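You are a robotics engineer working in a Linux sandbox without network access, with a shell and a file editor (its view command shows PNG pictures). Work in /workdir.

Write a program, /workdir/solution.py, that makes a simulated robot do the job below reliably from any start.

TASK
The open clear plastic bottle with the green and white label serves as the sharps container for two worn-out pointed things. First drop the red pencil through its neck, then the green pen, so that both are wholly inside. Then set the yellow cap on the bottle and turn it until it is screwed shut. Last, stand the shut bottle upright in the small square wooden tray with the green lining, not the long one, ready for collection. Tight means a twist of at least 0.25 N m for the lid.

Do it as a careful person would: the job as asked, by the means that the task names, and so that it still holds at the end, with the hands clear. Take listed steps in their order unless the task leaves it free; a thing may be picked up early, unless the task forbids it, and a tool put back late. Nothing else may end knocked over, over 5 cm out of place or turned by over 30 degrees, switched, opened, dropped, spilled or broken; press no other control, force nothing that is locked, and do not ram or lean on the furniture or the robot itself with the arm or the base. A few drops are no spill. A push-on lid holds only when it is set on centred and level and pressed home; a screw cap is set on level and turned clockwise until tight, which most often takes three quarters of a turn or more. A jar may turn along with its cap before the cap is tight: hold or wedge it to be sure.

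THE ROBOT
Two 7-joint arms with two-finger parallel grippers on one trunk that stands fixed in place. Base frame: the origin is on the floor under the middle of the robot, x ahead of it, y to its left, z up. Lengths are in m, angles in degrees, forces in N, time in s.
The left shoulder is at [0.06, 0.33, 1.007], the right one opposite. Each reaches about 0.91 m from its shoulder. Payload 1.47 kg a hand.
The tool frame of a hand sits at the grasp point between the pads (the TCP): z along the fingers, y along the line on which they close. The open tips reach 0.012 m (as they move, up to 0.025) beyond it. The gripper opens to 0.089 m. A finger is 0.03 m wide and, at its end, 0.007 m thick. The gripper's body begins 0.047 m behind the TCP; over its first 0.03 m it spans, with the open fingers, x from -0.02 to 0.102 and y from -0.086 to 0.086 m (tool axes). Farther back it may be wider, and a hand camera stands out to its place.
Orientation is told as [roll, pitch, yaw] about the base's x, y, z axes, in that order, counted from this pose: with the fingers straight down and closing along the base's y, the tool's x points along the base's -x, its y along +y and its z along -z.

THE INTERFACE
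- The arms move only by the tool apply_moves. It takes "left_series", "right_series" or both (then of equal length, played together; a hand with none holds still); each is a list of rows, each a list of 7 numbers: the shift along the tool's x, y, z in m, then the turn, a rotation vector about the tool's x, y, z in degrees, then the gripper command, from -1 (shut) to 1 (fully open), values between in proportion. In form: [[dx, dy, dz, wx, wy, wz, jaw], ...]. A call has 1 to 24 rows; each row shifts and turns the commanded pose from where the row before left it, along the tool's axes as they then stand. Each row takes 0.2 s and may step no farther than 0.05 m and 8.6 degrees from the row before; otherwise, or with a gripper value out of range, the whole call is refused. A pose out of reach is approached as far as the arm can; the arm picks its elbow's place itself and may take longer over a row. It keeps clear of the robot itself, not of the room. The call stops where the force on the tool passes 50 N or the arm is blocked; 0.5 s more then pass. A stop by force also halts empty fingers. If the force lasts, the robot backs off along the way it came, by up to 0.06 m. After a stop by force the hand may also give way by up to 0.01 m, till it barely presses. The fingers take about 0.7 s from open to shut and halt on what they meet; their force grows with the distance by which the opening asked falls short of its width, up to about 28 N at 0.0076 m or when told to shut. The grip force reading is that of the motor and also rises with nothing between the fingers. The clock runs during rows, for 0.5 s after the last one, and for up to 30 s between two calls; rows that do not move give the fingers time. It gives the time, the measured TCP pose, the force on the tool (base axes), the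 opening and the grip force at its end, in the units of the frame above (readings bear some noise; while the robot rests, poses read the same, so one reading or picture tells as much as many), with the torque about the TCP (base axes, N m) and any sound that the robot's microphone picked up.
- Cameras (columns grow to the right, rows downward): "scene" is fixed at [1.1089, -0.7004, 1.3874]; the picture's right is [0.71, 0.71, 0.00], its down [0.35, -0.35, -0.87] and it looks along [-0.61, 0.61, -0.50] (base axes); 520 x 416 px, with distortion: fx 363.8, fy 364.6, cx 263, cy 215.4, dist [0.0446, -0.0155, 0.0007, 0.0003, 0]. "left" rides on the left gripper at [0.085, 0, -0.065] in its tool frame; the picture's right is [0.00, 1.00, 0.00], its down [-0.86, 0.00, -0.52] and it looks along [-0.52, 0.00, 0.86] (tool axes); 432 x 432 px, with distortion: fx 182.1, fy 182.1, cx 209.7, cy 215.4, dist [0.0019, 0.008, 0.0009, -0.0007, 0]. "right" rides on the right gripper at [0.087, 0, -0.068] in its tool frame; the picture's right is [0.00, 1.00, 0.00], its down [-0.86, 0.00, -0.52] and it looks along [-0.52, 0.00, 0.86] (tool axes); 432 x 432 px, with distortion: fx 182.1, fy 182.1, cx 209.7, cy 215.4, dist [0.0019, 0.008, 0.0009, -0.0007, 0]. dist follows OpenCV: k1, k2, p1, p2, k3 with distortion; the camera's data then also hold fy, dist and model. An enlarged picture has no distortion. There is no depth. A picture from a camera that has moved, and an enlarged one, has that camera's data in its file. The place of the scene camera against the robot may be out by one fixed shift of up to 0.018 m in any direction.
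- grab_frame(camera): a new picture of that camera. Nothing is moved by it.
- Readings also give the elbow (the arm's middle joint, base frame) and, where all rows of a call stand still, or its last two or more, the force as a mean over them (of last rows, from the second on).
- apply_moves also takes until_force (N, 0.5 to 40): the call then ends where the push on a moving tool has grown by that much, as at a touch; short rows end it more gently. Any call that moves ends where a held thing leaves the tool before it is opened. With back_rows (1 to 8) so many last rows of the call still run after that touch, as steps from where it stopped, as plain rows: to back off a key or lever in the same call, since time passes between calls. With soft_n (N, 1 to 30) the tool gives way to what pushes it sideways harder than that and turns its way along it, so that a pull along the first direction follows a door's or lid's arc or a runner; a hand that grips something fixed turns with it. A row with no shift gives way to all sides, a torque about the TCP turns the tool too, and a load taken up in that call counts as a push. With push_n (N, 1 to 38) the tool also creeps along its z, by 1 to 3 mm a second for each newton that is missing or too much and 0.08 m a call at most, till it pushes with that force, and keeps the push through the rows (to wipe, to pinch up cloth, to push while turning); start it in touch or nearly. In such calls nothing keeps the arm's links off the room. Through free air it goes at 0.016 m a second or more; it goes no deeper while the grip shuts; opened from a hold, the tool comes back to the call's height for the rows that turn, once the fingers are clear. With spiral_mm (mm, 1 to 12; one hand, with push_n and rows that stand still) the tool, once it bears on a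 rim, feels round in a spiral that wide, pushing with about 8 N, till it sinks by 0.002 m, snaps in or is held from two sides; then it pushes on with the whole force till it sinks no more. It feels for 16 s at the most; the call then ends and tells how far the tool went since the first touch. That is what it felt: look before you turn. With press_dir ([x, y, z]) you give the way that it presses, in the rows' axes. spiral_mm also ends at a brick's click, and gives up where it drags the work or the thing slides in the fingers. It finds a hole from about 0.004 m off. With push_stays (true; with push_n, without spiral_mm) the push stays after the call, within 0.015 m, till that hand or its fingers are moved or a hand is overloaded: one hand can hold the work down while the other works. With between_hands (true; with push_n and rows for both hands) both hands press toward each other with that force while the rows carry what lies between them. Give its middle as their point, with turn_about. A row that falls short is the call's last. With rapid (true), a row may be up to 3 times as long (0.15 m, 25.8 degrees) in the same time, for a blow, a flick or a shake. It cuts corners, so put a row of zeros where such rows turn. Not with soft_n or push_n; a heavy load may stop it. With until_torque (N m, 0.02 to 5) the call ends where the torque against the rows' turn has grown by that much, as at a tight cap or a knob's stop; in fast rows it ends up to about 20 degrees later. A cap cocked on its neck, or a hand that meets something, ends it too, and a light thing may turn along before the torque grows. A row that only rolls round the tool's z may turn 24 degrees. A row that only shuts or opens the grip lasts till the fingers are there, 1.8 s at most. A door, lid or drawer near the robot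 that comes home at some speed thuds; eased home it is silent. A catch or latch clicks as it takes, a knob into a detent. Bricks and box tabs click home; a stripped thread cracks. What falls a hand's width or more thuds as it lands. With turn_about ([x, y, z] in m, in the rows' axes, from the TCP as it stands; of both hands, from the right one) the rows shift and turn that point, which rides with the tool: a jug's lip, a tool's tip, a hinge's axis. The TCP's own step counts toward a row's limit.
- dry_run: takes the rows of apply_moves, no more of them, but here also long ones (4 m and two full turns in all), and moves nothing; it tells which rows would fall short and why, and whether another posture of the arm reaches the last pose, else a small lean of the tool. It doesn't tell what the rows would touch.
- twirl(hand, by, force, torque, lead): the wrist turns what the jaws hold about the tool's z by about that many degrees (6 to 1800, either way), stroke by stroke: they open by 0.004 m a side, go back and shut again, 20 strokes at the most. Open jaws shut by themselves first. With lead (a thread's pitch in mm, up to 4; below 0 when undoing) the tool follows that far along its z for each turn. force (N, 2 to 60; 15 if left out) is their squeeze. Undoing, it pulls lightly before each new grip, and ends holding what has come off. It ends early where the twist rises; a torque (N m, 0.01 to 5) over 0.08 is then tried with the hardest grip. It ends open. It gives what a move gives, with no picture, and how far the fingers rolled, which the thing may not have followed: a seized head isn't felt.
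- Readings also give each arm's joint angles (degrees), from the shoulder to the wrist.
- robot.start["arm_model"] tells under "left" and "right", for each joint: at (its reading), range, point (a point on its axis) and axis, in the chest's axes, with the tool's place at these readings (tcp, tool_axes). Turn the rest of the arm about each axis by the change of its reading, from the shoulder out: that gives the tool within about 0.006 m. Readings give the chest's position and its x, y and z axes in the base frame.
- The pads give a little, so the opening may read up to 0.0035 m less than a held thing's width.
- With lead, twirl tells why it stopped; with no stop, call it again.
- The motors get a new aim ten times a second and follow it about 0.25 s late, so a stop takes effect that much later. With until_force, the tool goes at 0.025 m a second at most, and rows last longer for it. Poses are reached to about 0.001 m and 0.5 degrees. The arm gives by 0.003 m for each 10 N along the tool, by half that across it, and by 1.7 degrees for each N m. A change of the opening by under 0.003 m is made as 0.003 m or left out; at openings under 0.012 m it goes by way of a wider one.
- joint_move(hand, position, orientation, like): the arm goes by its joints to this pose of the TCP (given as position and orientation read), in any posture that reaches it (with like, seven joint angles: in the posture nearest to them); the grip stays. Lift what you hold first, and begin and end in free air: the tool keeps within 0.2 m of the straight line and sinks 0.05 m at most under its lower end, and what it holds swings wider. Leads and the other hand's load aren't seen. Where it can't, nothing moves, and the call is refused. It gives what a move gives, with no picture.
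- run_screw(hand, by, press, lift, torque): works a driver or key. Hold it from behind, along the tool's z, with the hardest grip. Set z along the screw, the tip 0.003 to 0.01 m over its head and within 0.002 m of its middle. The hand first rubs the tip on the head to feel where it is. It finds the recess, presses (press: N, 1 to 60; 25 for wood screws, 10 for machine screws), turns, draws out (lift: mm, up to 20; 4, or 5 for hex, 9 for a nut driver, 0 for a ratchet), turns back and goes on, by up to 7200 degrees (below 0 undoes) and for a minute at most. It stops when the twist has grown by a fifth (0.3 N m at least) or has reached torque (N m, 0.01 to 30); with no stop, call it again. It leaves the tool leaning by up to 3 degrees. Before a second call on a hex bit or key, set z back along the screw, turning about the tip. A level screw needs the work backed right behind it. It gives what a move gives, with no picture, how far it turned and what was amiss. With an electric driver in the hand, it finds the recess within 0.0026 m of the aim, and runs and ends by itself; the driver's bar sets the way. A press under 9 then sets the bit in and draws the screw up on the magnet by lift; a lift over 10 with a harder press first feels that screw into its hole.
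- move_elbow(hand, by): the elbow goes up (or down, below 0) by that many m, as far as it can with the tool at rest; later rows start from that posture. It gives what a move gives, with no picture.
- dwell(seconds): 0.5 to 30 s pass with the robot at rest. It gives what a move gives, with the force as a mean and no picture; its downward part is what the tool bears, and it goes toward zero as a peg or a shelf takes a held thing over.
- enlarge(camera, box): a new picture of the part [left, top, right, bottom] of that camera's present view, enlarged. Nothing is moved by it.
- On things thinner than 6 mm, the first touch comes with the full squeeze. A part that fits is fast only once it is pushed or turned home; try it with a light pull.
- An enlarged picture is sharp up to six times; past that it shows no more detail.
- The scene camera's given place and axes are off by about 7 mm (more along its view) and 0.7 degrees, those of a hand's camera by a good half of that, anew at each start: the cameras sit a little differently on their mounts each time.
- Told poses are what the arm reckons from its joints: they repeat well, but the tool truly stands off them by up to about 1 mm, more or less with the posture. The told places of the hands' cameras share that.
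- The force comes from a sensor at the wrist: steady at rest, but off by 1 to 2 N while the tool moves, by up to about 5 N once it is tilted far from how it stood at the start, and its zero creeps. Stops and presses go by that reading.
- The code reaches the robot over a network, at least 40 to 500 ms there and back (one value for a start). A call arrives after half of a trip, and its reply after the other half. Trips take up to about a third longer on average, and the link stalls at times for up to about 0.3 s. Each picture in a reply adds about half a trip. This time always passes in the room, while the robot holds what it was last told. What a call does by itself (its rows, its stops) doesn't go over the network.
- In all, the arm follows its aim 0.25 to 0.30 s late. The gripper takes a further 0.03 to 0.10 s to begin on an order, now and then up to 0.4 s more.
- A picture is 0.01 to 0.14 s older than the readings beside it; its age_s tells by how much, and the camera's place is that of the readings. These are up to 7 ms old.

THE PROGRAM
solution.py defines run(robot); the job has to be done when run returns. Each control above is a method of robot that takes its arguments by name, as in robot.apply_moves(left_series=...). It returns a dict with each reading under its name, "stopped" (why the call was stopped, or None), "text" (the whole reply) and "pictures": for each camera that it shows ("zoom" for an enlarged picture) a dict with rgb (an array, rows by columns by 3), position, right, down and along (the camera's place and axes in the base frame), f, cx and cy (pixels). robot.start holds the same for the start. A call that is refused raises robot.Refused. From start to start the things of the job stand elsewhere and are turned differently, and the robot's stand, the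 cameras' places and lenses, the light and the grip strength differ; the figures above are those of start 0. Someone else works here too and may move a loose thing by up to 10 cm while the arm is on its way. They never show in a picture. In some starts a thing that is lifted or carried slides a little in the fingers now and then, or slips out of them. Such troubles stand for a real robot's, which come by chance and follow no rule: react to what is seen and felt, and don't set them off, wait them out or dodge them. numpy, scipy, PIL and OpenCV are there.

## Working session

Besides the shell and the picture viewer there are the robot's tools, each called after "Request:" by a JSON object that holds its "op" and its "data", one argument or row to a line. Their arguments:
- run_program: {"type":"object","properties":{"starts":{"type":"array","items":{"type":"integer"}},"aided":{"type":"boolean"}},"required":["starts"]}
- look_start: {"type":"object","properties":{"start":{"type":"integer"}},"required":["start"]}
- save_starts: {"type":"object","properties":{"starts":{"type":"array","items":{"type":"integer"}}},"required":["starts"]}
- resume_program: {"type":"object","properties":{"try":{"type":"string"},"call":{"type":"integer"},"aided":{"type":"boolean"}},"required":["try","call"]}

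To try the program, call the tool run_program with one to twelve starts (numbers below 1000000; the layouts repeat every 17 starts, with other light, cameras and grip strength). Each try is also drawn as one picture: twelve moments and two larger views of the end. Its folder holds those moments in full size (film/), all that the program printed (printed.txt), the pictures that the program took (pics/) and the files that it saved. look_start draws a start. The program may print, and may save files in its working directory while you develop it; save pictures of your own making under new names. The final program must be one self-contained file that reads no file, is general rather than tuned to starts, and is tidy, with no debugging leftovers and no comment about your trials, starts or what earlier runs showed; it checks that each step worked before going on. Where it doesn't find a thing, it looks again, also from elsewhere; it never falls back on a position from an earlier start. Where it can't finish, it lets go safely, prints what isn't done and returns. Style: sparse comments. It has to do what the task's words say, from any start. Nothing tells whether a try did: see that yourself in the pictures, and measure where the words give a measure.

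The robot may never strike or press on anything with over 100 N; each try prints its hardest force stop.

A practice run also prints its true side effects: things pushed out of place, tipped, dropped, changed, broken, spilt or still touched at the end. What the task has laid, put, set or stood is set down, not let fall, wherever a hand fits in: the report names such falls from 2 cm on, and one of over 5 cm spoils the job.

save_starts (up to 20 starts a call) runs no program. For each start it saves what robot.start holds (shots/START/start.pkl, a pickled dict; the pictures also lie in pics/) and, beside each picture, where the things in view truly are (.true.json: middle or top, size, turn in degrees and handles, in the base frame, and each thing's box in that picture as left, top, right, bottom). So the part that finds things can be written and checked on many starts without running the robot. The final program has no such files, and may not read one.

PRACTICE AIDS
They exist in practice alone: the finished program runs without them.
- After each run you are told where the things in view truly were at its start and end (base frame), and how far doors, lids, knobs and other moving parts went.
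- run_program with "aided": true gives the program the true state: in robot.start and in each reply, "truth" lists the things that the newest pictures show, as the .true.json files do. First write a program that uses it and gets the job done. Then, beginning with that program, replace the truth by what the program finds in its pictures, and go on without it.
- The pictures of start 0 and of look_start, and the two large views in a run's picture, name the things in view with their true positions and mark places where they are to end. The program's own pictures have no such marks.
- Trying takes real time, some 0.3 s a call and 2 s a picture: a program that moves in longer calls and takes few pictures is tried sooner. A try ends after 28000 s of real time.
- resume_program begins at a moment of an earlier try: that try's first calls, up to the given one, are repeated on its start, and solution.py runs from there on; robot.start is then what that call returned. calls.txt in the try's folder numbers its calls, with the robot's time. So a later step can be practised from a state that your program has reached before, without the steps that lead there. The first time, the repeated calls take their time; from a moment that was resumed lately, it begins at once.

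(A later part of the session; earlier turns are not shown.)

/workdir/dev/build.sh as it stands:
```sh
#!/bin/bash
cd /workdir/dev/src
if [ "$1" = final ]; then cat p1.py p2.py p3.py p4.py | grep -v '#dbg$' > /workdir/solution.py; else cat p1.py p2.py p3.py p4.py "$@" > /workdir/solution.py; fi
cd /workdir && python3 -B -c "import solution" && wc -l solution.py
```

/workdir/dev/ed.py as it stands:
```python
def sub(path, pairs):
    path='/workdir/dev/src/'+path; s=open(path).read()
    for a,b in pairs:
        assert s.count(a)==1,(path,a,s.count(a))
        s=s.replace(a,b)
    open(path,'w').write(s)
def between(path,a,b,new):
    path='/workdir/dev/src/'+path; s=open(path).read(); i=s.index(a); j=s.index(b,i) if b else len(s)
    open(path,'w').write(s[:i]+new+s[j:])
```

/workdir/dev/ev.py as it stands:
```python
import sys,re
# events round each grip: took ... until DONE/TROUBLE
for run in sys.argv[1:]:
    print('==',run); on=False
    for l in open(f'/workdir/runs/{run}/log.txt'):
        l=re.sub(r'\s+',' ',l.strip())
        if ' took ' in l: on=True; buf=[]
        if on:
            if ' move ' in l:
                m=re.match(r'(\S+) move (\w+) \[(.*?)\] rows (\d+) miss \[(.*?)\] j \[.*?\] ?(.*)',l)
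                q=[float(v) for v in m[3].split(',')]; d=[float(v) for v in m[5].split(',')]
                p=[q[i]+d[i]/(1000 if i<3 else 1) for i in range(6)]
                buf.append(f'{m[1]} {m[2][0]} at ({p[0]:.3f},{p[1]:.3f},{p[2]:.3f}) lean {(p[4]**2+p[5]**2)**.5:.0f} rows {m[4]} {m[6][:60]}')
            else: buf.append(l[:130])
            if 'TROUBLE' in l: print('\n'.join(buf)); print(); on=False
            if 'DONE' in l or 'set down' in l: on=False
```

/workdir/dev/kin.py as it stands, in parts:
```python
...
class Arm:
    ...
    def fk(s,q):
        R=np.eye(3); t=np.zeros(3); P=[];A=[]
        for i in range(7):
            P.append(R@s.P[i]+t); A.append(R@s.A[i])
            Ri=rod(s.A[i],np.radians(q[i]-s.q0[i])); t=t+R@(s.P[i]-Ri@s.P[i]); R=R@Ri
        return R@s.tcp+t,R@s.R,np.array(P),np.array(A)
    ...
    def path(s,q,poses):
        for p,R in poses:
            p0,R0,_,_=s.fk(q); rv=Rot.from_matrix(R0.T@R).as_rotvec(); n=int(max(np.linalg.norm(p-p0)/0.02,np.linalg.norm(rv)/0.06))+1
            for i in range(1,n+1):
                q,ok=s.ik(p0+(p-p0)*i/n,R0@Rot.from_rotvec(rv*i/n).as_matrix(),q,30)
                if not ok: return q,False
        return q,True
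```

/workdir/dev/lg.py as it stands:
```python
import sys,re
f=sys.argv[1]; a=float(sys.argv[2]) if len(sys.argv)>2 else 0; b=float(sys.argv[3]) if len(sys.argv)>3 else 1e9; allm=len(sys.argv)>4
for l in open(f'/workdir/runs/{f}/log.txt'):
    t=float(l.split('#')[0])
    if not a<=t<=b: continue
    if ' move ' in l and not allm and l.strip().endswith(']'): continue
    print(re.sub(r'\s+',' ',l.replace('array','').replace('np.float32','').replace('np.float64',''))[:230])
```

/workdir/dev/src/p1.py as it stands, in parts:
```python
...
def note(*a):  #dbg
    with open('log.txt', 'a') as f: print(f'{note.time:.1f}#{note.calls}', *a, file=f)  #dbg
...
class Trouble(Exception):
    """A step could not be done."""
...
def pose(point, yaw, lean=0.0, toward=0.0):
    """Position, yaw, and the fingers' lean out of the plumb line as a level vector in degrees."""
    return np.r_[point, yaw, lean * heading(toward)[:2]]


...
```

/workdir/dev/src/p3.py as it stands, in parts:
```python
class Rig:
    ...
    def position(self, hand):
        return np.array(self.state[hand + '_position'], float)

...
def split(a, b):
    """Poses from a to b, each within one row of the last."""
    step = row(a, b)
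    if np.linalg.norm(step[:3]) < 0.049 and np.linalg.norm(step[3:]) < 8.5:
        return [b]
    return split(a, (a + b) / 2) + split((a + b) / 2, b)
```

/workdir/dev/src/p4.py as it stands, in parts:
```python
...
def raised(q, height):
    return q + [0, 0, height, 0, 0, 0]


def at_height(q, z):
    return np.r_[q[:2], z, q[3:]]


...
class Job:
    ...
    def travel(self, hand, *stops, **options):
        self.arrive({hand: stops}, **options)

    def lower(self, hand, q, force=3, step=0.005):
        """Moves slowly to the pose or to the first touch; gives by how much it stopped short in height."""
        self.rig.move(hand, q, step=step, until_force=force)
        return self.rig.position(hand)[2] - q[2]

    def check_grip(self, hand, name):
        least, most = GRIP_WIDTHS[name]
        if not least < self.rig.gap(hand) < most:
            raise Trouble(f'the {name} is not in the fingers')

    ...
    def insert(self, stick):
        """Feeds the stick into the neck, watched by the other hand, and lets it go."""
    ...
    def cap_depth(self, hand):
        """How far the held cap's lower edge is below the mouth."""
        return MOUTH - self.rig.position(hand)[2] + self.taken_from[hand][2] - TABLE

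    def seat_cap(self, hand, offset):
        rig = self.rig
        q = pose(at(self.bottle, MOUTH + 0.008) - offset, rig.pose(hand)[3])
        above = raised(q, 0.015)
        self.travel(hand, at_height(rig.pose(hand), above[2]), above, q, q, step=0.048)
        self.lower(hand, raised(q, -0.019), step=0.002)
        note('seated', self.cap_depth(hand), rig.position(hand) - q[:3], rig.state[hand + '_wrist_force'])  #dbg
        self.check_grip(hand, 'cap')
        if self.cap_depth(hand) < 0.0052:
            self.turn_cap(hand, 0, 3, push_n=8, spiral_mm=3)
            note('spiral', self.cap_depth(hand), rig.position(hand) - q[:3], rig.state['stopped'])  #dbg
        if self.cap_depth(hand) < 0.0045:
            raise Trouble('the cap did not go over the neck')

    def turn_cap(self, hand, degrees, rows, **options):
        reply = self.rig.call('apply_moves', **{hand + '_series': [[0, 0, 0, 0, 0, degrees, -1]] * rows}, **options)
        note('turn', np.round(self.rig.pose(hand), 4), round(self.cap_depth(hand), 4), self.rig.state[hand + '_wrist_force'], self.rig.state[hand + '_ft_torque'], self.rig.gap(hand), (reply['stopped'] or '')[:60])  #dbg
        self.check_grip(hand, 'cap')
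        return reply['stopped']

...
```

View /workdir/runs/018_start57/film.png

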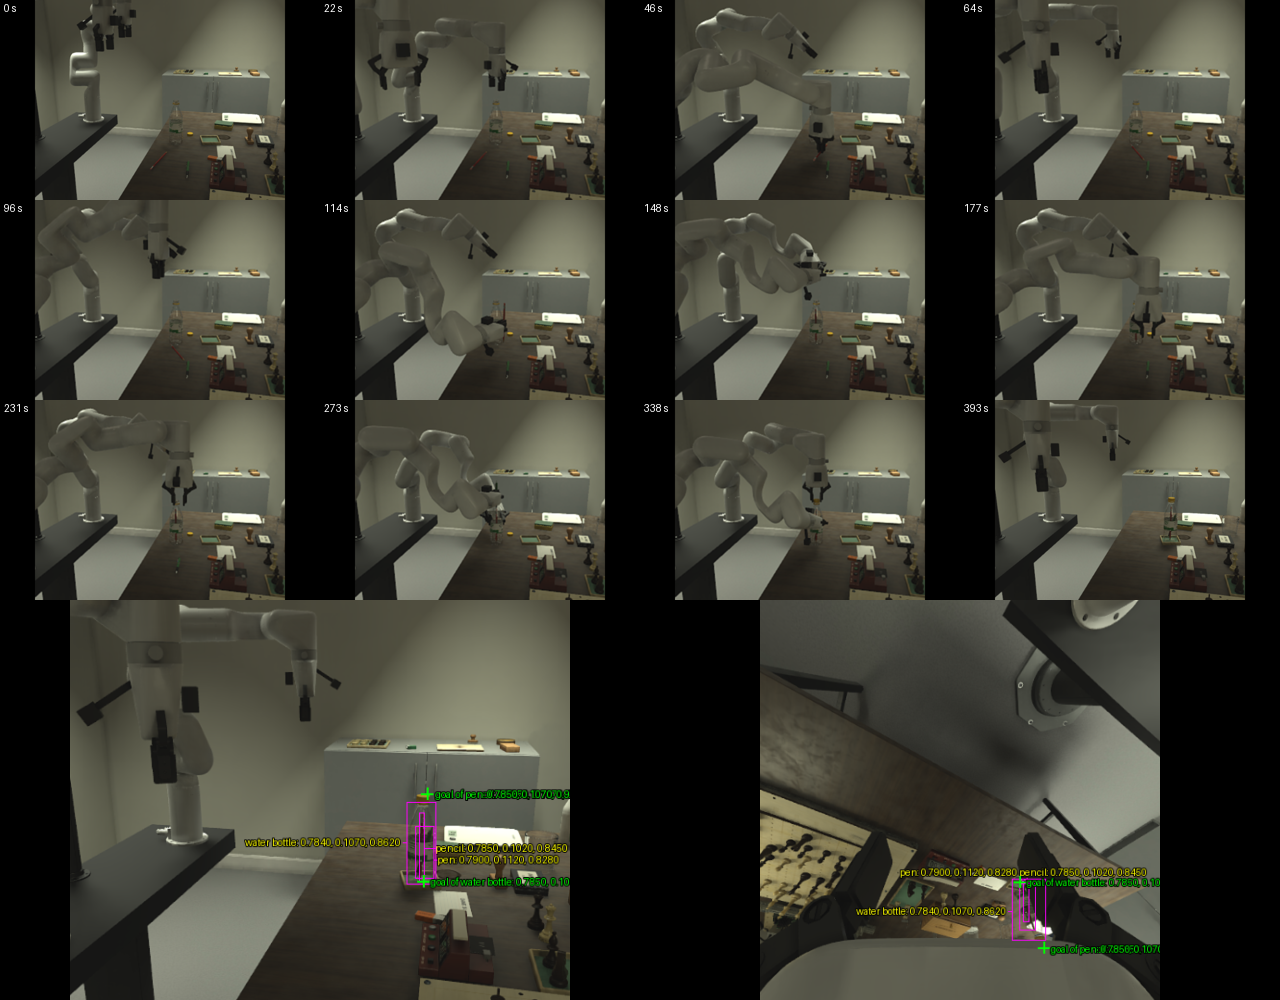

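```bash
cd /workdir; cat dev/kin.py | head -40; python3 dev/lg.py 018_start69 | grep -A45 "DONE drop the pen in" | cut -c1-210 | head -42
```

```text
import numpy as np, pickle
from scipy.spatial.transform import Rotation as Rot
np.set_printoptions(precision=3, suppress=True, linewidth=200)
st=pickle.load(open('/workdir/shots/0/start.pkl','rb'))
DOWN=np.diag([-1.,1,-1])
def rot(yaw=0,pitch=0,roll=0): return Rot.from_euler('xyz',[roll,pitch,yaw],degrees=True).as_matrix()@DOWN
def rod(a,t):
    K=np.array([[0,-a[2],a[1]],[a[2],0,-a[0]],[-a[1],a[0],0]]); return np.eye(3)+np.sin(t)*K+(1-np.cos(t))*K@K
class Arm:
    def __init__(s,h):
        m=st['arm_model'][h]; s.q0=np.array(m['at']); s.lim=np.array(m['range']); c=np.array(st['chest position'])
        s.P=np.array(m['point'])+c; s.A=np.array(m['axis']); s.A/=np.linalg.norm(s.A,axis=1)[:,None]; s.tcp=np.array(m['tcp'])+c; s.R=np.array(m['tool_axes']).T
    def fk(s,q):
        R=np.eye(3); t=np.zeros(3); P=[];A=[]
        for i in range(7):
            P.append(R@s.P[i]+t); A.append(R@s.A[i])
            Ri=rod(s.A[i],np.radians(q[i]-s.q0[i])); t=t+R@(s.P[i]-Ri@s.P[i]); R=R@Ri
        return R@s.tcp+t,R@s.R,np.array(P),np.array(A)
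    def ik(s,p,R,q,n=100,pull=0.0):
        q=np.array(q,float)
        for it in range(n):
            p1,R1,P,A=s.fk(q); e=np.r_[p-p1,0.3*Rot.from_matrix(R@R1.T).as_rotvec()]
            if np.linalg.norm(e)<2e-4: return q,True
            J=np.vstack([np.cross(A,p1-P).T,0.3*A.T])
            m=np.minimum(q-s.lim[:,0],s.lim[:,1]-q); W=np.diag(np.clip(m/25,0.02,1))
            dq=np.degrees(W@J.T@np.linalg.solve(J@W@J.T+1e-4*np.eye(6),e)); dq*=min(1,15/np.abs(dq).max())
            q=np.clip(q+dq,s.lim[:,0]+2,s.lim[:,1]-2)
        return q,False
    def path(s,q,poses):
        for p,R in poses:
            p0,R0,_,_=s.fk(q); rv=Rot.from_matrix(R0.T@R).as_rotvec(); n=int(max(np.linalg.norm(p-p0)/0.02,np.linalg.norm(rv)/0.06))+1
            for i in range(1,n+1):
                q,ok=s.ik(p0+(p-p0)*i/n,R0@Rot.from_rotvec(rv*i/n).as_matrix(),q,30)
                if not ok: return q,False
        return q,True
192.3#92 DONE drop the pen in 
201.6#96 near left bottle 0.012 [ 0.5197 -0.0637 0.9475] (([0.3935]), (0.4721576213836669), (0.0)) 0.9333333333333333 0.0007490348516474075 
205.5#99 near left bottle 0.012 [ 0.5201 -0.0635 0.9475] (([0.392]), (0.4703656196594238), (0.0)) 0.9555555555555556 0.0009205478467972331 
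209.2#102 near left bottle 0.012 [ 0.5203 -0.0638 0.9475] (([0.3909]), (0.46911206245422354), (0.0)) 0.8888888888888888 0.001112194990652928 
215.6#105 hold 0.0596 [-1.3, -1.0, -1.0] 
215.6#105 cap yaws [(37, 16, 47), (47, 18, 38), (57, 14, 31), (77, 13, 27), (87, 14, 31), (97, 15, 38), (107, 15, 48), (117, 16, 59), (127, 18, 72), (137, 18, 70), (147, 17, 67), (157, 17, 65), (167, 16, 65), (
225.4#109 near left bottle 0.012 [ 0.5199 -0.0613 0.9475] (([0.4397]), (0.5276082515716553), (0.0)) 0.9111111111111111 0.0002288374795632943 
229.8#112 near left cap 0.012 [0.5804 0.1205 0.75 ] (([0.5393]), (0.6471126079559326), (0.0)) 0.9555555555555556 0.000762784035766584 
231.9#114 near left cap 0.012 [0.5799 0.1203 0.75 ] (([0.5407]), (0.6488370180130003), (0.0)) 1.0 0.000854151905674949 
237.7#118 took cap 0.0316 [-0.0005 -0.0004 0.0001 0.2618 0.1959 0.3628] [0.1, -0.3, 0.3] 
237.7#119 held cap [ 0.0001 -0.0013 0.0276] 1.0 0.0007951122865071911 [0.0004 0.0002 0.0276] 
243.3#121 move left [0.521, -0.062, 0.98, 227.6, 0.0, 0.0] rows 10 miss [0.5, 1.2, 10.9, -0.3, 0.0, -0.1] j [-94, -56, 96, 74, 56, 94, 60] stopped in row 7 (left hand): the force on the tool changed by as much 
243.3#121 seated 9.999999999987796e-05 [ 0.0005 0.0012 -0.0081] [0.5, -0.2, 0.6] 
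260.8#122 turn [ 0.5208 -0.0597 0.9892 226.5031 0.1636 -0.8445] 0.0014 [0.3, -3.0, 8.8] [-0.12, 0.11, 0.02] 0.0316 
260.8#122 spiral 0.0013999999999999568 [ 0.0001 0.0027 -0.0094] None 
260.8#122 TROUBLE screw the cap on the cap did not go over the neck 
266.9#124 move left [0.579, 0.12, 0.776, 227.6, 0.196, 0.363] rows 7 miss [-0.3, -0.5, 2.6, 0.3, 0.1, 0.4] j [-103, -64, 108, 102, 66, 68, 33] stopped in row 7 (left hand): the force on the tool changed by as m
300.3#146 survey [ 0.5203 -0.0573 0.9475] (([0.3147, 0.2043, 0.053 , 0.2356, 0. , 0.1783]), (1.03308979049325), (0.16250756978988645)) 
317.8#151 near left bottle 0.012 [ 0.5187 -0.0615 0.9475] (([0.3944]), (0.4732609748840332), (0.0)) 0.9111111111111111 0.000845153346009549 
321.7#154 near left bottle 0.012 [ 0.5178 -0.0616 0.9475] (([0.3975]), (0.4769544839859008), (0.0)) 0.8666666666666667 0.0002440765722715387 
324.7#157 near left bottle 0.012 [ 0.5174 -0.0614 0.9475] (([0.3876]), (0.46514132022857657), (0.0)) 0.8222222222222222 0.00017024531401436027 
330.2#160 hold 0.0596 [-1.3, -0.8, -1.0] 
330.2#160 cap yaws [(38, 18, 53), (48, 18, 44), (58, 17, 37), (68, 17, 34), (78, 17, 35), (88, 17, 39), (98, 17, 46), (108, 18, 56), (118, 18, 68), (128, 18, 80), (138, 18, 77), (148, 18, 74), (158, 18, 72), (1
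338.4#164 near left bottle 0.012 [ 0.5146 -0.06 0.9475] (([0.3411]), (0.4093381404876708), (0.0)) 0.9555555555555556 0.0012865896131731985 
342.5#167 near left cap 0.012 [0.5788 0.1197 0.75 ] (([0.4792]), (0.5749945878982543), (0.0)) 0.9555555555555556 0.0007130546141220167 
344.6#169 near left cap 0.012 [0.579 0.1204 0.75 ] (([0.194]), (0.23275955915451052), (0.0)) 1.0 0.0007548496248911151 
350.4#173 took cap 0.0316 [-0. -0. 0.0001 -0.0326 -0.0928 0.0371] [0.4, -0.4, 0.2] 
350.4#174 held cap [-0.0009 -0.0016 0.0276] 0.9111111111111111 0.0009723562617945953 [ 0.0001 -0. 0.0276] 
356.1#176 move left [0.515, -0.062, 0.98, 158.2, 0.0, 0.0] rows 10 miss [-1.3, 0.4, 11.1, 0.0, 0.2, -0.1] j [-92, -52, 99, 76, 52, 91, -8] stopped in row 6 (left hand): the force on the tool changed by as much 
356.1#176 seated -0.00010000000000010001 [-0.0013 0.0004 -0.0079] [0.6, -0.4, 1.0] 
374.1#177 turn [ 0.5144 -0.0609 0.9841 157.1 0.6448 -0.2724] 0.0065 [1.5, -1.7, 8.2] [-0.03, 0.06, 0.04] 0.0316 
374.1#177 spiral 0.00649999999999995 [-0.0005 0.0009 -0.0145] None 
379.8#178 turn [ 0.5145 -0.0603 0.9829 38.0979 0.685 -0.2254] 0.0077 [2.1, -2.4, 3.5] [-0.05, -0.06, 0.03] 0.0316 
382.4#179 turn [ 0.5142 -0.0602 0.9824 -7.0014 0.7697 -0.296 ] 0.0082 [2.9, -2.4, 3.1] [-0.02, -0.06, 0.04] 0.0316 
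387.7#181 roll left -230 0.2 
395.4#183 turn [ 0.5147 -0.06 0.9791 141.2017 0.6403 -0.0016] 0.0115 [0.6, -0.9, 1.0] [0.01, 0.03, -0.12] 0.0316 stopped in row 18 (left hand): the torque grew by the amount 
396.4#184 turn [ 0.5147 -0.0599 0.9791 139.0013 0.5742 -0.1016] 0.0115 [0.2, -0.7, 0.1] [0.04, 0.04, 0.16] 0.0316 
397.4#185 turn [ 0.5147 -0.06 0.979 136.0013 0.5681 -0.1315] 0.0116 [0.5, -0.5, 0.4] [0.03, 0.05, 0.22] 0.0316 
398.4#186 turn [ 0.5148 -0.06 0.979 133.0017 0.6335 -0.0929] 0.0116 [0.1, -0.6, 0.0] [0.03, 0.01, 0.26] 0.0316 
399.4#187 turn [ 0.5148 -0.06 0.979 130.3017 0.6285 -0.1226] 0.0116 [-0.1, -0.8, 0.1] [0.04, 0.01, 0.32] 0.0316 
400.5#188 turn [ 0.5148 -0.06 0.979 127.3017 0.6212 -0.1553] 0.0116 [0.1, -0.8, 0.1] [0.04, 0.05, 0.37] 0.0316 
401.5#189 turn [ 0.5148 -0.06 0.9789 124.5017 0.6129 -0.1855] 0.0117 [0.3, -0.7, 0.1] [0.03, 0.05, 0.43] 0.0316 
```

```bash
cd /workdir; cat > dev/cs.py <<'E'
import glob,re,sys,numpy as np
np.set_printoptions(precision=1,suppress=True,linewidth=200,sign=' ',floatmode='fixed')
vec=lambda s:np.array(s.replace(',',' ').split(),float)
for d in sorted(sum([glob.glob('runs/'+p+'_*') for p in sys.argv[1:]],[])):
    try: L=open(d+'/log.txt').read().split('\n')
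    except: continue
    for i,l in enumerate(L):
        if ' seated ' in l:
            m=re.findall(r'\[([^\]]*)\]',L[i-1]); q=vec(m[0]); miss=vec(m[1]); hand=L[i-1].split()[2]
            hc=[x for x in L[:i] if 'held cap' in x][-1]; off=vec(re.findall(r'\[([^\]]*)\]',hc)[0]); off2=vec(re.findall(r'\[([^\]]*)\]',hc)[1])
            s=vec(re.findall(r'\[([^\]]*)\]',l)[0]); depth=float(l.split()[2])
            ring=[x for x in L[:i] if ' near ' in x and ' bottle ' in x][-1]; ring=vec(re.findall(r'\[([^\]]*)\]',ring)[0])
            a=np.radians(q[3]); R=np.array([[-np.cos(a),-np.sin(a)],[-np.sin(a),np.cos(a)]])
            aim=ring[:2]-R.T@off[:2]
            T=[]
            for x in L[i+1:]:
                if 'TROUBLE' in x or 'DONE' in x: break
                if ' turn ' in x: T.append(vec(re.findall(r'\[([^\]]*)\]',x)[0]))
            sp=any(' spiral ' in x for x in L[i+1:i+3])
            fin=np.mean([t[:2] for t in T[1 if sp and len(T)>1 else 0:]],0)
            print(d[5:],hand[0],'yaw %3d'%q[3],'ok ' if not sp else ('spi' if len(T)>1 else 'BAD'),'held',off[:2]*1e3,'touch',R@s[:2]*1e3,'final-aim',R@(fin-aim)*1e3,'final-ring',R@(fin-ring[:2])*1e3,'world',(fin-aim)*1e3)
E
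python3 dev/cs.py 012 013 014 015 018
```

```text
012_start24 l yaw 224 spi held [ 0.2  0.3] touch [ 0.6  0.1] final-aim [-1.3 -0.1] final-ring [-1.5 -0.4] world [-1.0 -0.8]
012_start28 l yaw 269 spi held [-0.2 -0.6] touch [ 1.0  0.4] final-aim [-0.8  0.3] final-ring [-0.6  0.9] world [ 0.3 -0.8]
012_start29 l yaw 271 spi held [ 0.0 -0.1] touch [-0.2  1.0] final-aim [ 0.3  0.5] final-ring [ 0.3  0.6] world [ 0.5  0.3]
012_start35 l yaw 298 ok  held [-1.1 -0.6] touch [-0.9 -0.2] final-aim [-1.9 -1.6] final-ring [-0.8 -1.0] world [-0.5 -2.4]
013_start43 l yaw 234 ok  held [-0.8 -0.6] touch [-1.1  0.7] final-aim [ 0.2  0.7] final-ring [ 1.0  1.3] world [ 0.7 -0.2]
013_start44 l yaw 253 spi held [ 0.4 -1.6] touch [ 1.2  0.4] final-aim [ 1.3 -0.8] final-ring [ 0.9  0.8] world [-0.4  1.5]
013_start46 l yaw 281 ok  held [ 1.9  0.1] touch [ 0.3 -0.6] final-aim [ 1.4  1.7] final-ring [-0.5  1.6] world [ 1.4  1.7]
013_start47 l yaw 209 ok  held [ 0.8  0.9] touch [-0.2  0.7] final-aim [ 0.4  0.7] final-ring [-0.4 -0.2] world [ 0.7 -0.4]
013_start48 l yaw 229 ok  held [-0.5  0.5] touch [-0.5  0.4] final-aim [ 0.4  0.7] final-ring [ 0.9  0.2] world [ 0.8 -0.2]
013_start49 l yaw 274 ok  held [-0.8 -1.3] touch [ 0.2  0.6] final-aim [-1.6  0.4] final-ring [-0.8  1.7] world [ 0.6 -1.5]
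013_start50 l yaw 269 ok  held [ 2.0 -1.0] touch [ 0.0  0.2] final-aim [-0.1 -0.2] final-ring [-2.1  0.8] world [-0.2 -0.1]
013_start54 l yaw 208 spi held [-0.5  0.8] touch [ 0.5 -0.1] final-aim [ 0.2 -0.7] final-ring [ 0.7 -1.5] world [-0.2  0.7]
014_start28 l yaw 259 spi held [ 0.2 -0.7] touch [-0.6  1.4] final-aim [-1.1  0.9] final-ring [-1.3  1.6] world [ 0.7 -1.2]
014_start42 l yaw 278 ok  held [ 0.3  1.7] touch [ 0.5  0.2] final-aim [ 0.3  0.4] final-ring [-0.0 -1.3] world [ 0.3  0.3]
014_start51 l yaw 222 spi held [ 0.4  0.6] touch [ 0.6 -0.8] final-aim [-1.9  0.4] final-ring [-2.3 -0.2] world [-1.1 -1.6]
014_start53 l yaw 240 spi held [-1.6  0.7] touch [-0.3  0.3] final-aim [-2.8  0.2] final-ring [-1.2 -0.5] world [-1.2 -2.5]
014_start55 l yaw 294 spi held [-0.6  0.3] touch [ 0.2 -0.0] final-aim [-0.2  0.7] final-ring [ 0.4  0.4] world [ 0.7  0.2]
015_start56 l yaw 228 ok  held [ 0.7  0.6] touch [-0.0  0.6] final-aim [-0.1  0.5] final-ring [-0.8 -0.1] world [ 0.3 -0.4]
015_start58 l yaw 304 spi held [ 0.2  1.1] touch [ 0.9 -0.1] final-aim [-0.3 -1.9] final-ring [-0.5 -3.0] world [-1.4 -1.3]
015_start59 l yaw 278 ok  held [ 0.3 -1.0] touch [-0.4 -0.6] final-aim [-0.8  0.3] final-ring [-1.1  1.3] world [ 0.4 -0.7]
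015_start62 l yaw 270 spi held [-0.7  0.9] touch [ 0.7  0.3] final-aim [-0.4 -0.9] final-ring [ 0.3 -1.8] world [-0.9 -0.4]
015_start64 l yaw 169 spi held [ 2.1 -0.9] touch [-0.5  0.3] final-aim [ 2.3  1.3] final-ring [ 0.2  2.2] world [ 2.0 -1.7]
015_start65 l yaw 229 ok  held [ 0.3 -0.7] touch [-0.2  0.1] final-aim [ 0.0  0.1] final-ring [-0.3  0.8] world [ 0.1 -0.0]
018_start24 l yaw 293 ok  held [-0.9  1.8] touch [-0.3  0.6] final-aim [-0.6  1.0] final-ring [ 0.3 -0.8] world [ 1.1 -0.1]
018_start56 l yaw 238 ok  held [ 0.5  0.3] touch [-0.4 -0.2] final-aim [-0.4 -0.0] final-ring [-0.9 -0.3] world [-0.3 -0.3]
018_start57 l yaw 285 ok  held [-0.8  1.2] touch [-0.5 -0.4] final-aim [-1.2 -0.5] final-ring [-0.4 -1.7] world [-0.1 -1.3]
018_start66 l yaw 293 ok  held [-0.5  1.0] touch [-0.8  0.2] final-aim [-0.1  0.8] final-ring [ 0.4 -0.2] world [ 0.7  0.2]
018_start67 l yaw 269 spi held [ 0.2  1.6] touch [ 0.7 -0.6] final-aim [ 0.8 -2.2] final-ring [ 0.6 -3.8] world [-2.2  0.8]
018_start68 l yaw 282 ok  held [ 1.4  1.1] touch [ 0.0 -0.6] final-aim [-0.3  0.1] final-ring [-1.7 -1.0] world [ 0.1 -0.3]
018_start69 l yaw 227 BAD held [ 0.1 -1.3] touch [ 1.2 -0.4] final-aim [ 1.9 -1.7] final-ring [ 1.8 -0.4] world [ 0.0  2.6]
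018_start69 l yaw 158 spi held [-0.9 -1.6] touch [-1.4  0.1] final-aim [-0.8 -1.6] final-ring [ 0.1  0.0] world [-0.2  1.8]
018_start70 l yaw 261 ok  held [ 0.9 -1.3] touch [-1.0  0.1] final-aim [ 0.2  0.5] final-ring [-0.7  1.8] world [ 0.5  0.1]
```

```bash
cd /workdir; cat > dev/cl.py <<'E'
import glob,re,sys
sys.path.insert(0,'dev')
from kin import *
A={h:Arm(h) for h in ('left','right')}
for d in sorted(sum([glob.glob('runs/'+p+'_*') for p in sys.argv[1:]],[])):
    best=[]
    for l in open(d+'/log.txt'):
        if ' move ' not in l: continue
        h=l.split()[2]; m=re.findall(r'\[([^\]]*)\]',l); q=np.array(m[2].split(','),float)
        p,R,P,Ax=A[h].fk(q); k=3+P[3:,2].argmin(); best.append((round(P[k,2],3),k+1,h,l.split()[0],P[k].round(2).tolist(),P[3].round(2).tolist(),m[0][:22]))
    print(d,*min(best))
print(A['right'].P,A['right'].A,A['right'].tcp)
E
python3 dev/cl.py 018 015
```

```text
runs/015_start24 0.9 7 right 58.5#33 [0.48, -0.26, 0.9] [0.23, -0.37, 1.25] 0.507, -0.109, 0.906, 
runs/015_start56 0.9 7 right 143.0#90 [0.46, -0.54, 0.9] [0.27, -0.31, 1.21] 0.59, -0.46, 0.906, 31
runs/015_start57 0.904 5 right 100.6#57 [0.48, -0.3, 0.9] [0.24, -0.55, 0.92] 0.601, -0.071, 0.906, 
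runs/015_start58 0.905 7 right 60.1#33 [0.49, -0.26, 0.91] [0.23, -0.37, 1.25] 0.506, -0.108, 0.906, 
runs/015_start59 0.901 7 right 62.1#33 [0.59, -0.27, 0.9] [0.27, -0.2, 1.17] 0.639, -0.134, 0.906, 
runs/015_start62 0.904 7 right 100.5#69 [0.49, -0.27, 0.9] [0.23, -0.36, 1.25] 0.519, -0.12, 0.906, 8
runs/015_start64 0.903 7 right 121.9#58 [0.49, -0.39, 0.9] [0.26, -0.28, 1.22] 0.557, -0.256, 0.906, 
runs/015_start65 0.903 7 right 144.2#88 [0.51, -0.41, 0.9] [0.25, -0.29, 1.23] 0.61, -0.3, 0.907, 48.
runs/018_start24 0.906 7 right 142.3#71 [0.51, -0.48, 0.91] [0.1, -0.62, 1.07] 0.628, -0.38, 0.906, 3
runs/018_start56 0.902 7 right 115.9#70 [0.45, -0.54, 0.9] [0.14, -0.49, 1.25] 0.578, -0.46, 0.906, 3
runs/018_start57 0.903 7 right 54.4#33 [0.62, -0.22, 0.9] [0.3, -0.44, 1.15] 0.648, -0.072, 0.906, 
runs/018_start66 0.896 6 right 176.4#101 [0.4, -0.41, 0.9] [0.11, -0.61, 0.92] 0.62, -0.28, 0.906, 50
runs/018_start67 0.903 7 right 93.3#61 [0.57, -0.25, 0.9] [0.27, -0.35, 1.22] 0.6, -0.105, 0.906, 78
runs/018_start68 0.904 7 right 52.9#36 [0.49, -0.34, 0.9] [0.2, -0.43, 1.25] 0.575, -0.22, 0.906, 5
runs/018_start69 0.868 4 right 145.6#71 [0.01, -0.59, 0.87] [0.01, -0.59, 0.87] 0.575, -0.38, 0.906, 3
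runs/018_start70 0.902 7 left 53.0#33 [0.6, 0.15, 0.9] [0.3, 0.34, 1.19] 0.622, -0.004, 0.906, 
[[ 0.06  -0.33   1.007]
 [ 0.06  -0.33   1.007]
 [ 0.028 -0.428  1.281]
 [ 0.066 -0.395  1.297]
 [ 0.301 -0.208  1.479]
 [ 0.301 -0.208  1.479]
 [ 0.358 -0.158  1.382]] [[ 0.     0.     1.   ]
 [-0.952  0.307  0.   ]
 [-0.108 -0.334  0.936]
 [-0.691  0.702  0.171]
 [ 0.713  0.624  0.319]
 [-0.658  0.753 -0.001]
 [ 0.001 -0.001 -1.   ]] [ 0.358 -0.158  1.232]
```

```bash
cd /workdir; python3 - <<'E'
import sys; sys.path.insert(0,'dev')
from ed import *
sub('p4.py',[('''        self.travel(hand, at_height(rig.pose(hand), above[2]), above, q, q, step=0.048)
        self.lower(hand, raised(q, -0.019), step=0.002)
        note('seated', self.cap_depth(hand), rig.position(hand) - q[:3], rig.state[hand + '_wrist_force'])  #dbg
        self.check_grip(hand, 'cap')
        if self.cap_depth(hand) < 0.0052:
            self.turn_cap(hand, 0, 3, push_n=8, spiral_mm=3)
            note('spiral', self.cap_depth(hand), rig.position(hand) - q[:3], rig.state['stopped'])  #dbg
        if self.cap_depth(hand) < 0.0045:
            raise Trouble('the cap did not go over the neck')
''','''        self.travel(hand, at_height(rig.pose(hand), above[2]), above, step=0.048)
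        for spiral in (3, 4.5):
            self.travel(hand, q, q)
            self.lower(hand, raised(q, -0.019), step=0.002)
            note('seated', self.cap_depth(hand), rig.position(hand) - q[:3], rig.state[hand + '_wrist_force'])  #dbg
            self.check_grip(hand, 'cap')
            if self.cap_depth(hand) < 0.0052:
                self.turn_cap(hand, 0, 3, push_n=8, spiral_mm=spiral)
                note('spiral', self.cap_depth(hand), rig.position(hand) - q[:3], rig.state['stopped'])  #dbg
            if self.cap_depth(hand) > 0.0045:
                return
        raise Trouble('the cap did not go over the neck')
''')])
E
dev/build.sh; python3 dev/ev.py 018_start57 018_start68 | cut -c1-160; cat dev/src/x_slide.py | head -50
```

```text
1212 solution.py
== 018_start57
44.3#29 took pencil 0.007 [-0.0004 0.0004 0.0002 0.0136 -0.1171 -0.0793] [-0.2, -0.4, 0.2]
46.2#30 r at (0.674,-0.101,0.805) lean 0 rows 6 
49.0#31 roll right 194 0.0
52.3#32 r at (0.672,-0.100,0.906) lean 90 rows 13 
54.4#33 r at (0.648,-0.073,0.905) lean 90 rows 8 stopped in row 7 (right hand): the held thing left the tool;
54.4#33 l at (0.500,0.106,1.105) lean 45 rows 8 stopped in row 7 (right hand): the held thing left the tool;
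54.4#33 TROUBLE drop the pencil in stopped in row 7 (right hand): the held thing left the tool

184.6#101 took pen 0.0118 [ 0.0005 -0.0001 0.0003 -0.2189 -0.0997 -0.0071] [1.1, -0.3, 2.9]
186.2#102 r at (0.672,-0.160,0.805) lean 0 rows 4 
186.9#103 roll right 34 29.4 stopped in row 1 (right hand): the held thing left the tool; the commanded pose is now the measured o
186.9#103 TROUBLE drop the pen in the pen is not in the fingers

== 018_start68
128.2#72 took pen 0.0125 [ 0.0003 -0.0002 0.0008 -0.3859 0.0357 -0.3588] [0.5, -0.1, 0.6]
129.7#73 r at (0.575,-0.461,0.806) lean 0 rows 4 
132.1#74 roll right 300 149.0 stopped in row 9 (right hand): the held thing left the tool; the commanded pose is now the measured 
132.1#74 TROUBLE drop the pen in the pen is not in the fingers


def run(robot):
    job = Job(robot); rig = job.rig
    def truth(name, hand):
        r = rig.call('grab_frame', camera='scene')
        for t in r['truth']['things'] if isinstance(r['truth'], dict) else r['truth']:
            if t['name'] == name:
                c = np.array(t.get('centre', t.get('top')))
                note('truth', name, np.round(rig.axes(hand).T @ (c - rig.position(hand)) * 1e3, 1), round(wrap(t['yaw'] - rig.pose(hand)[3])), 'gap', rig.gap(hand), rig.state[hand + '_grasp_force'], np.round(rig.position(hand), 3), t.get('size'))
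                return
        note('truth none', rig.gap(hand))
    job.survey(lambda v: v)
    job.park('right')
    goal = at(job.bottle, TABLE)
    held = job.take_bottle('left', goal)
    truth('water bottle', 'left')
    for i in range(12):
        q = held + [0, 0.06 * (i % 2), 0.04 + 0.05 * (i > 3), 0, 0, 0]
        q2 = held + [0, 0.06 * (1 - i % 2), 0.04 + 0.05 * (i > 3), 0, 0, 0]
        s = rig.move('left', q, q2, q, step=0.015)
        truth('water bottle', 'left')
        if s: break
    rig.look('left', job.bottle, 0.1)
    job.let_go()
```

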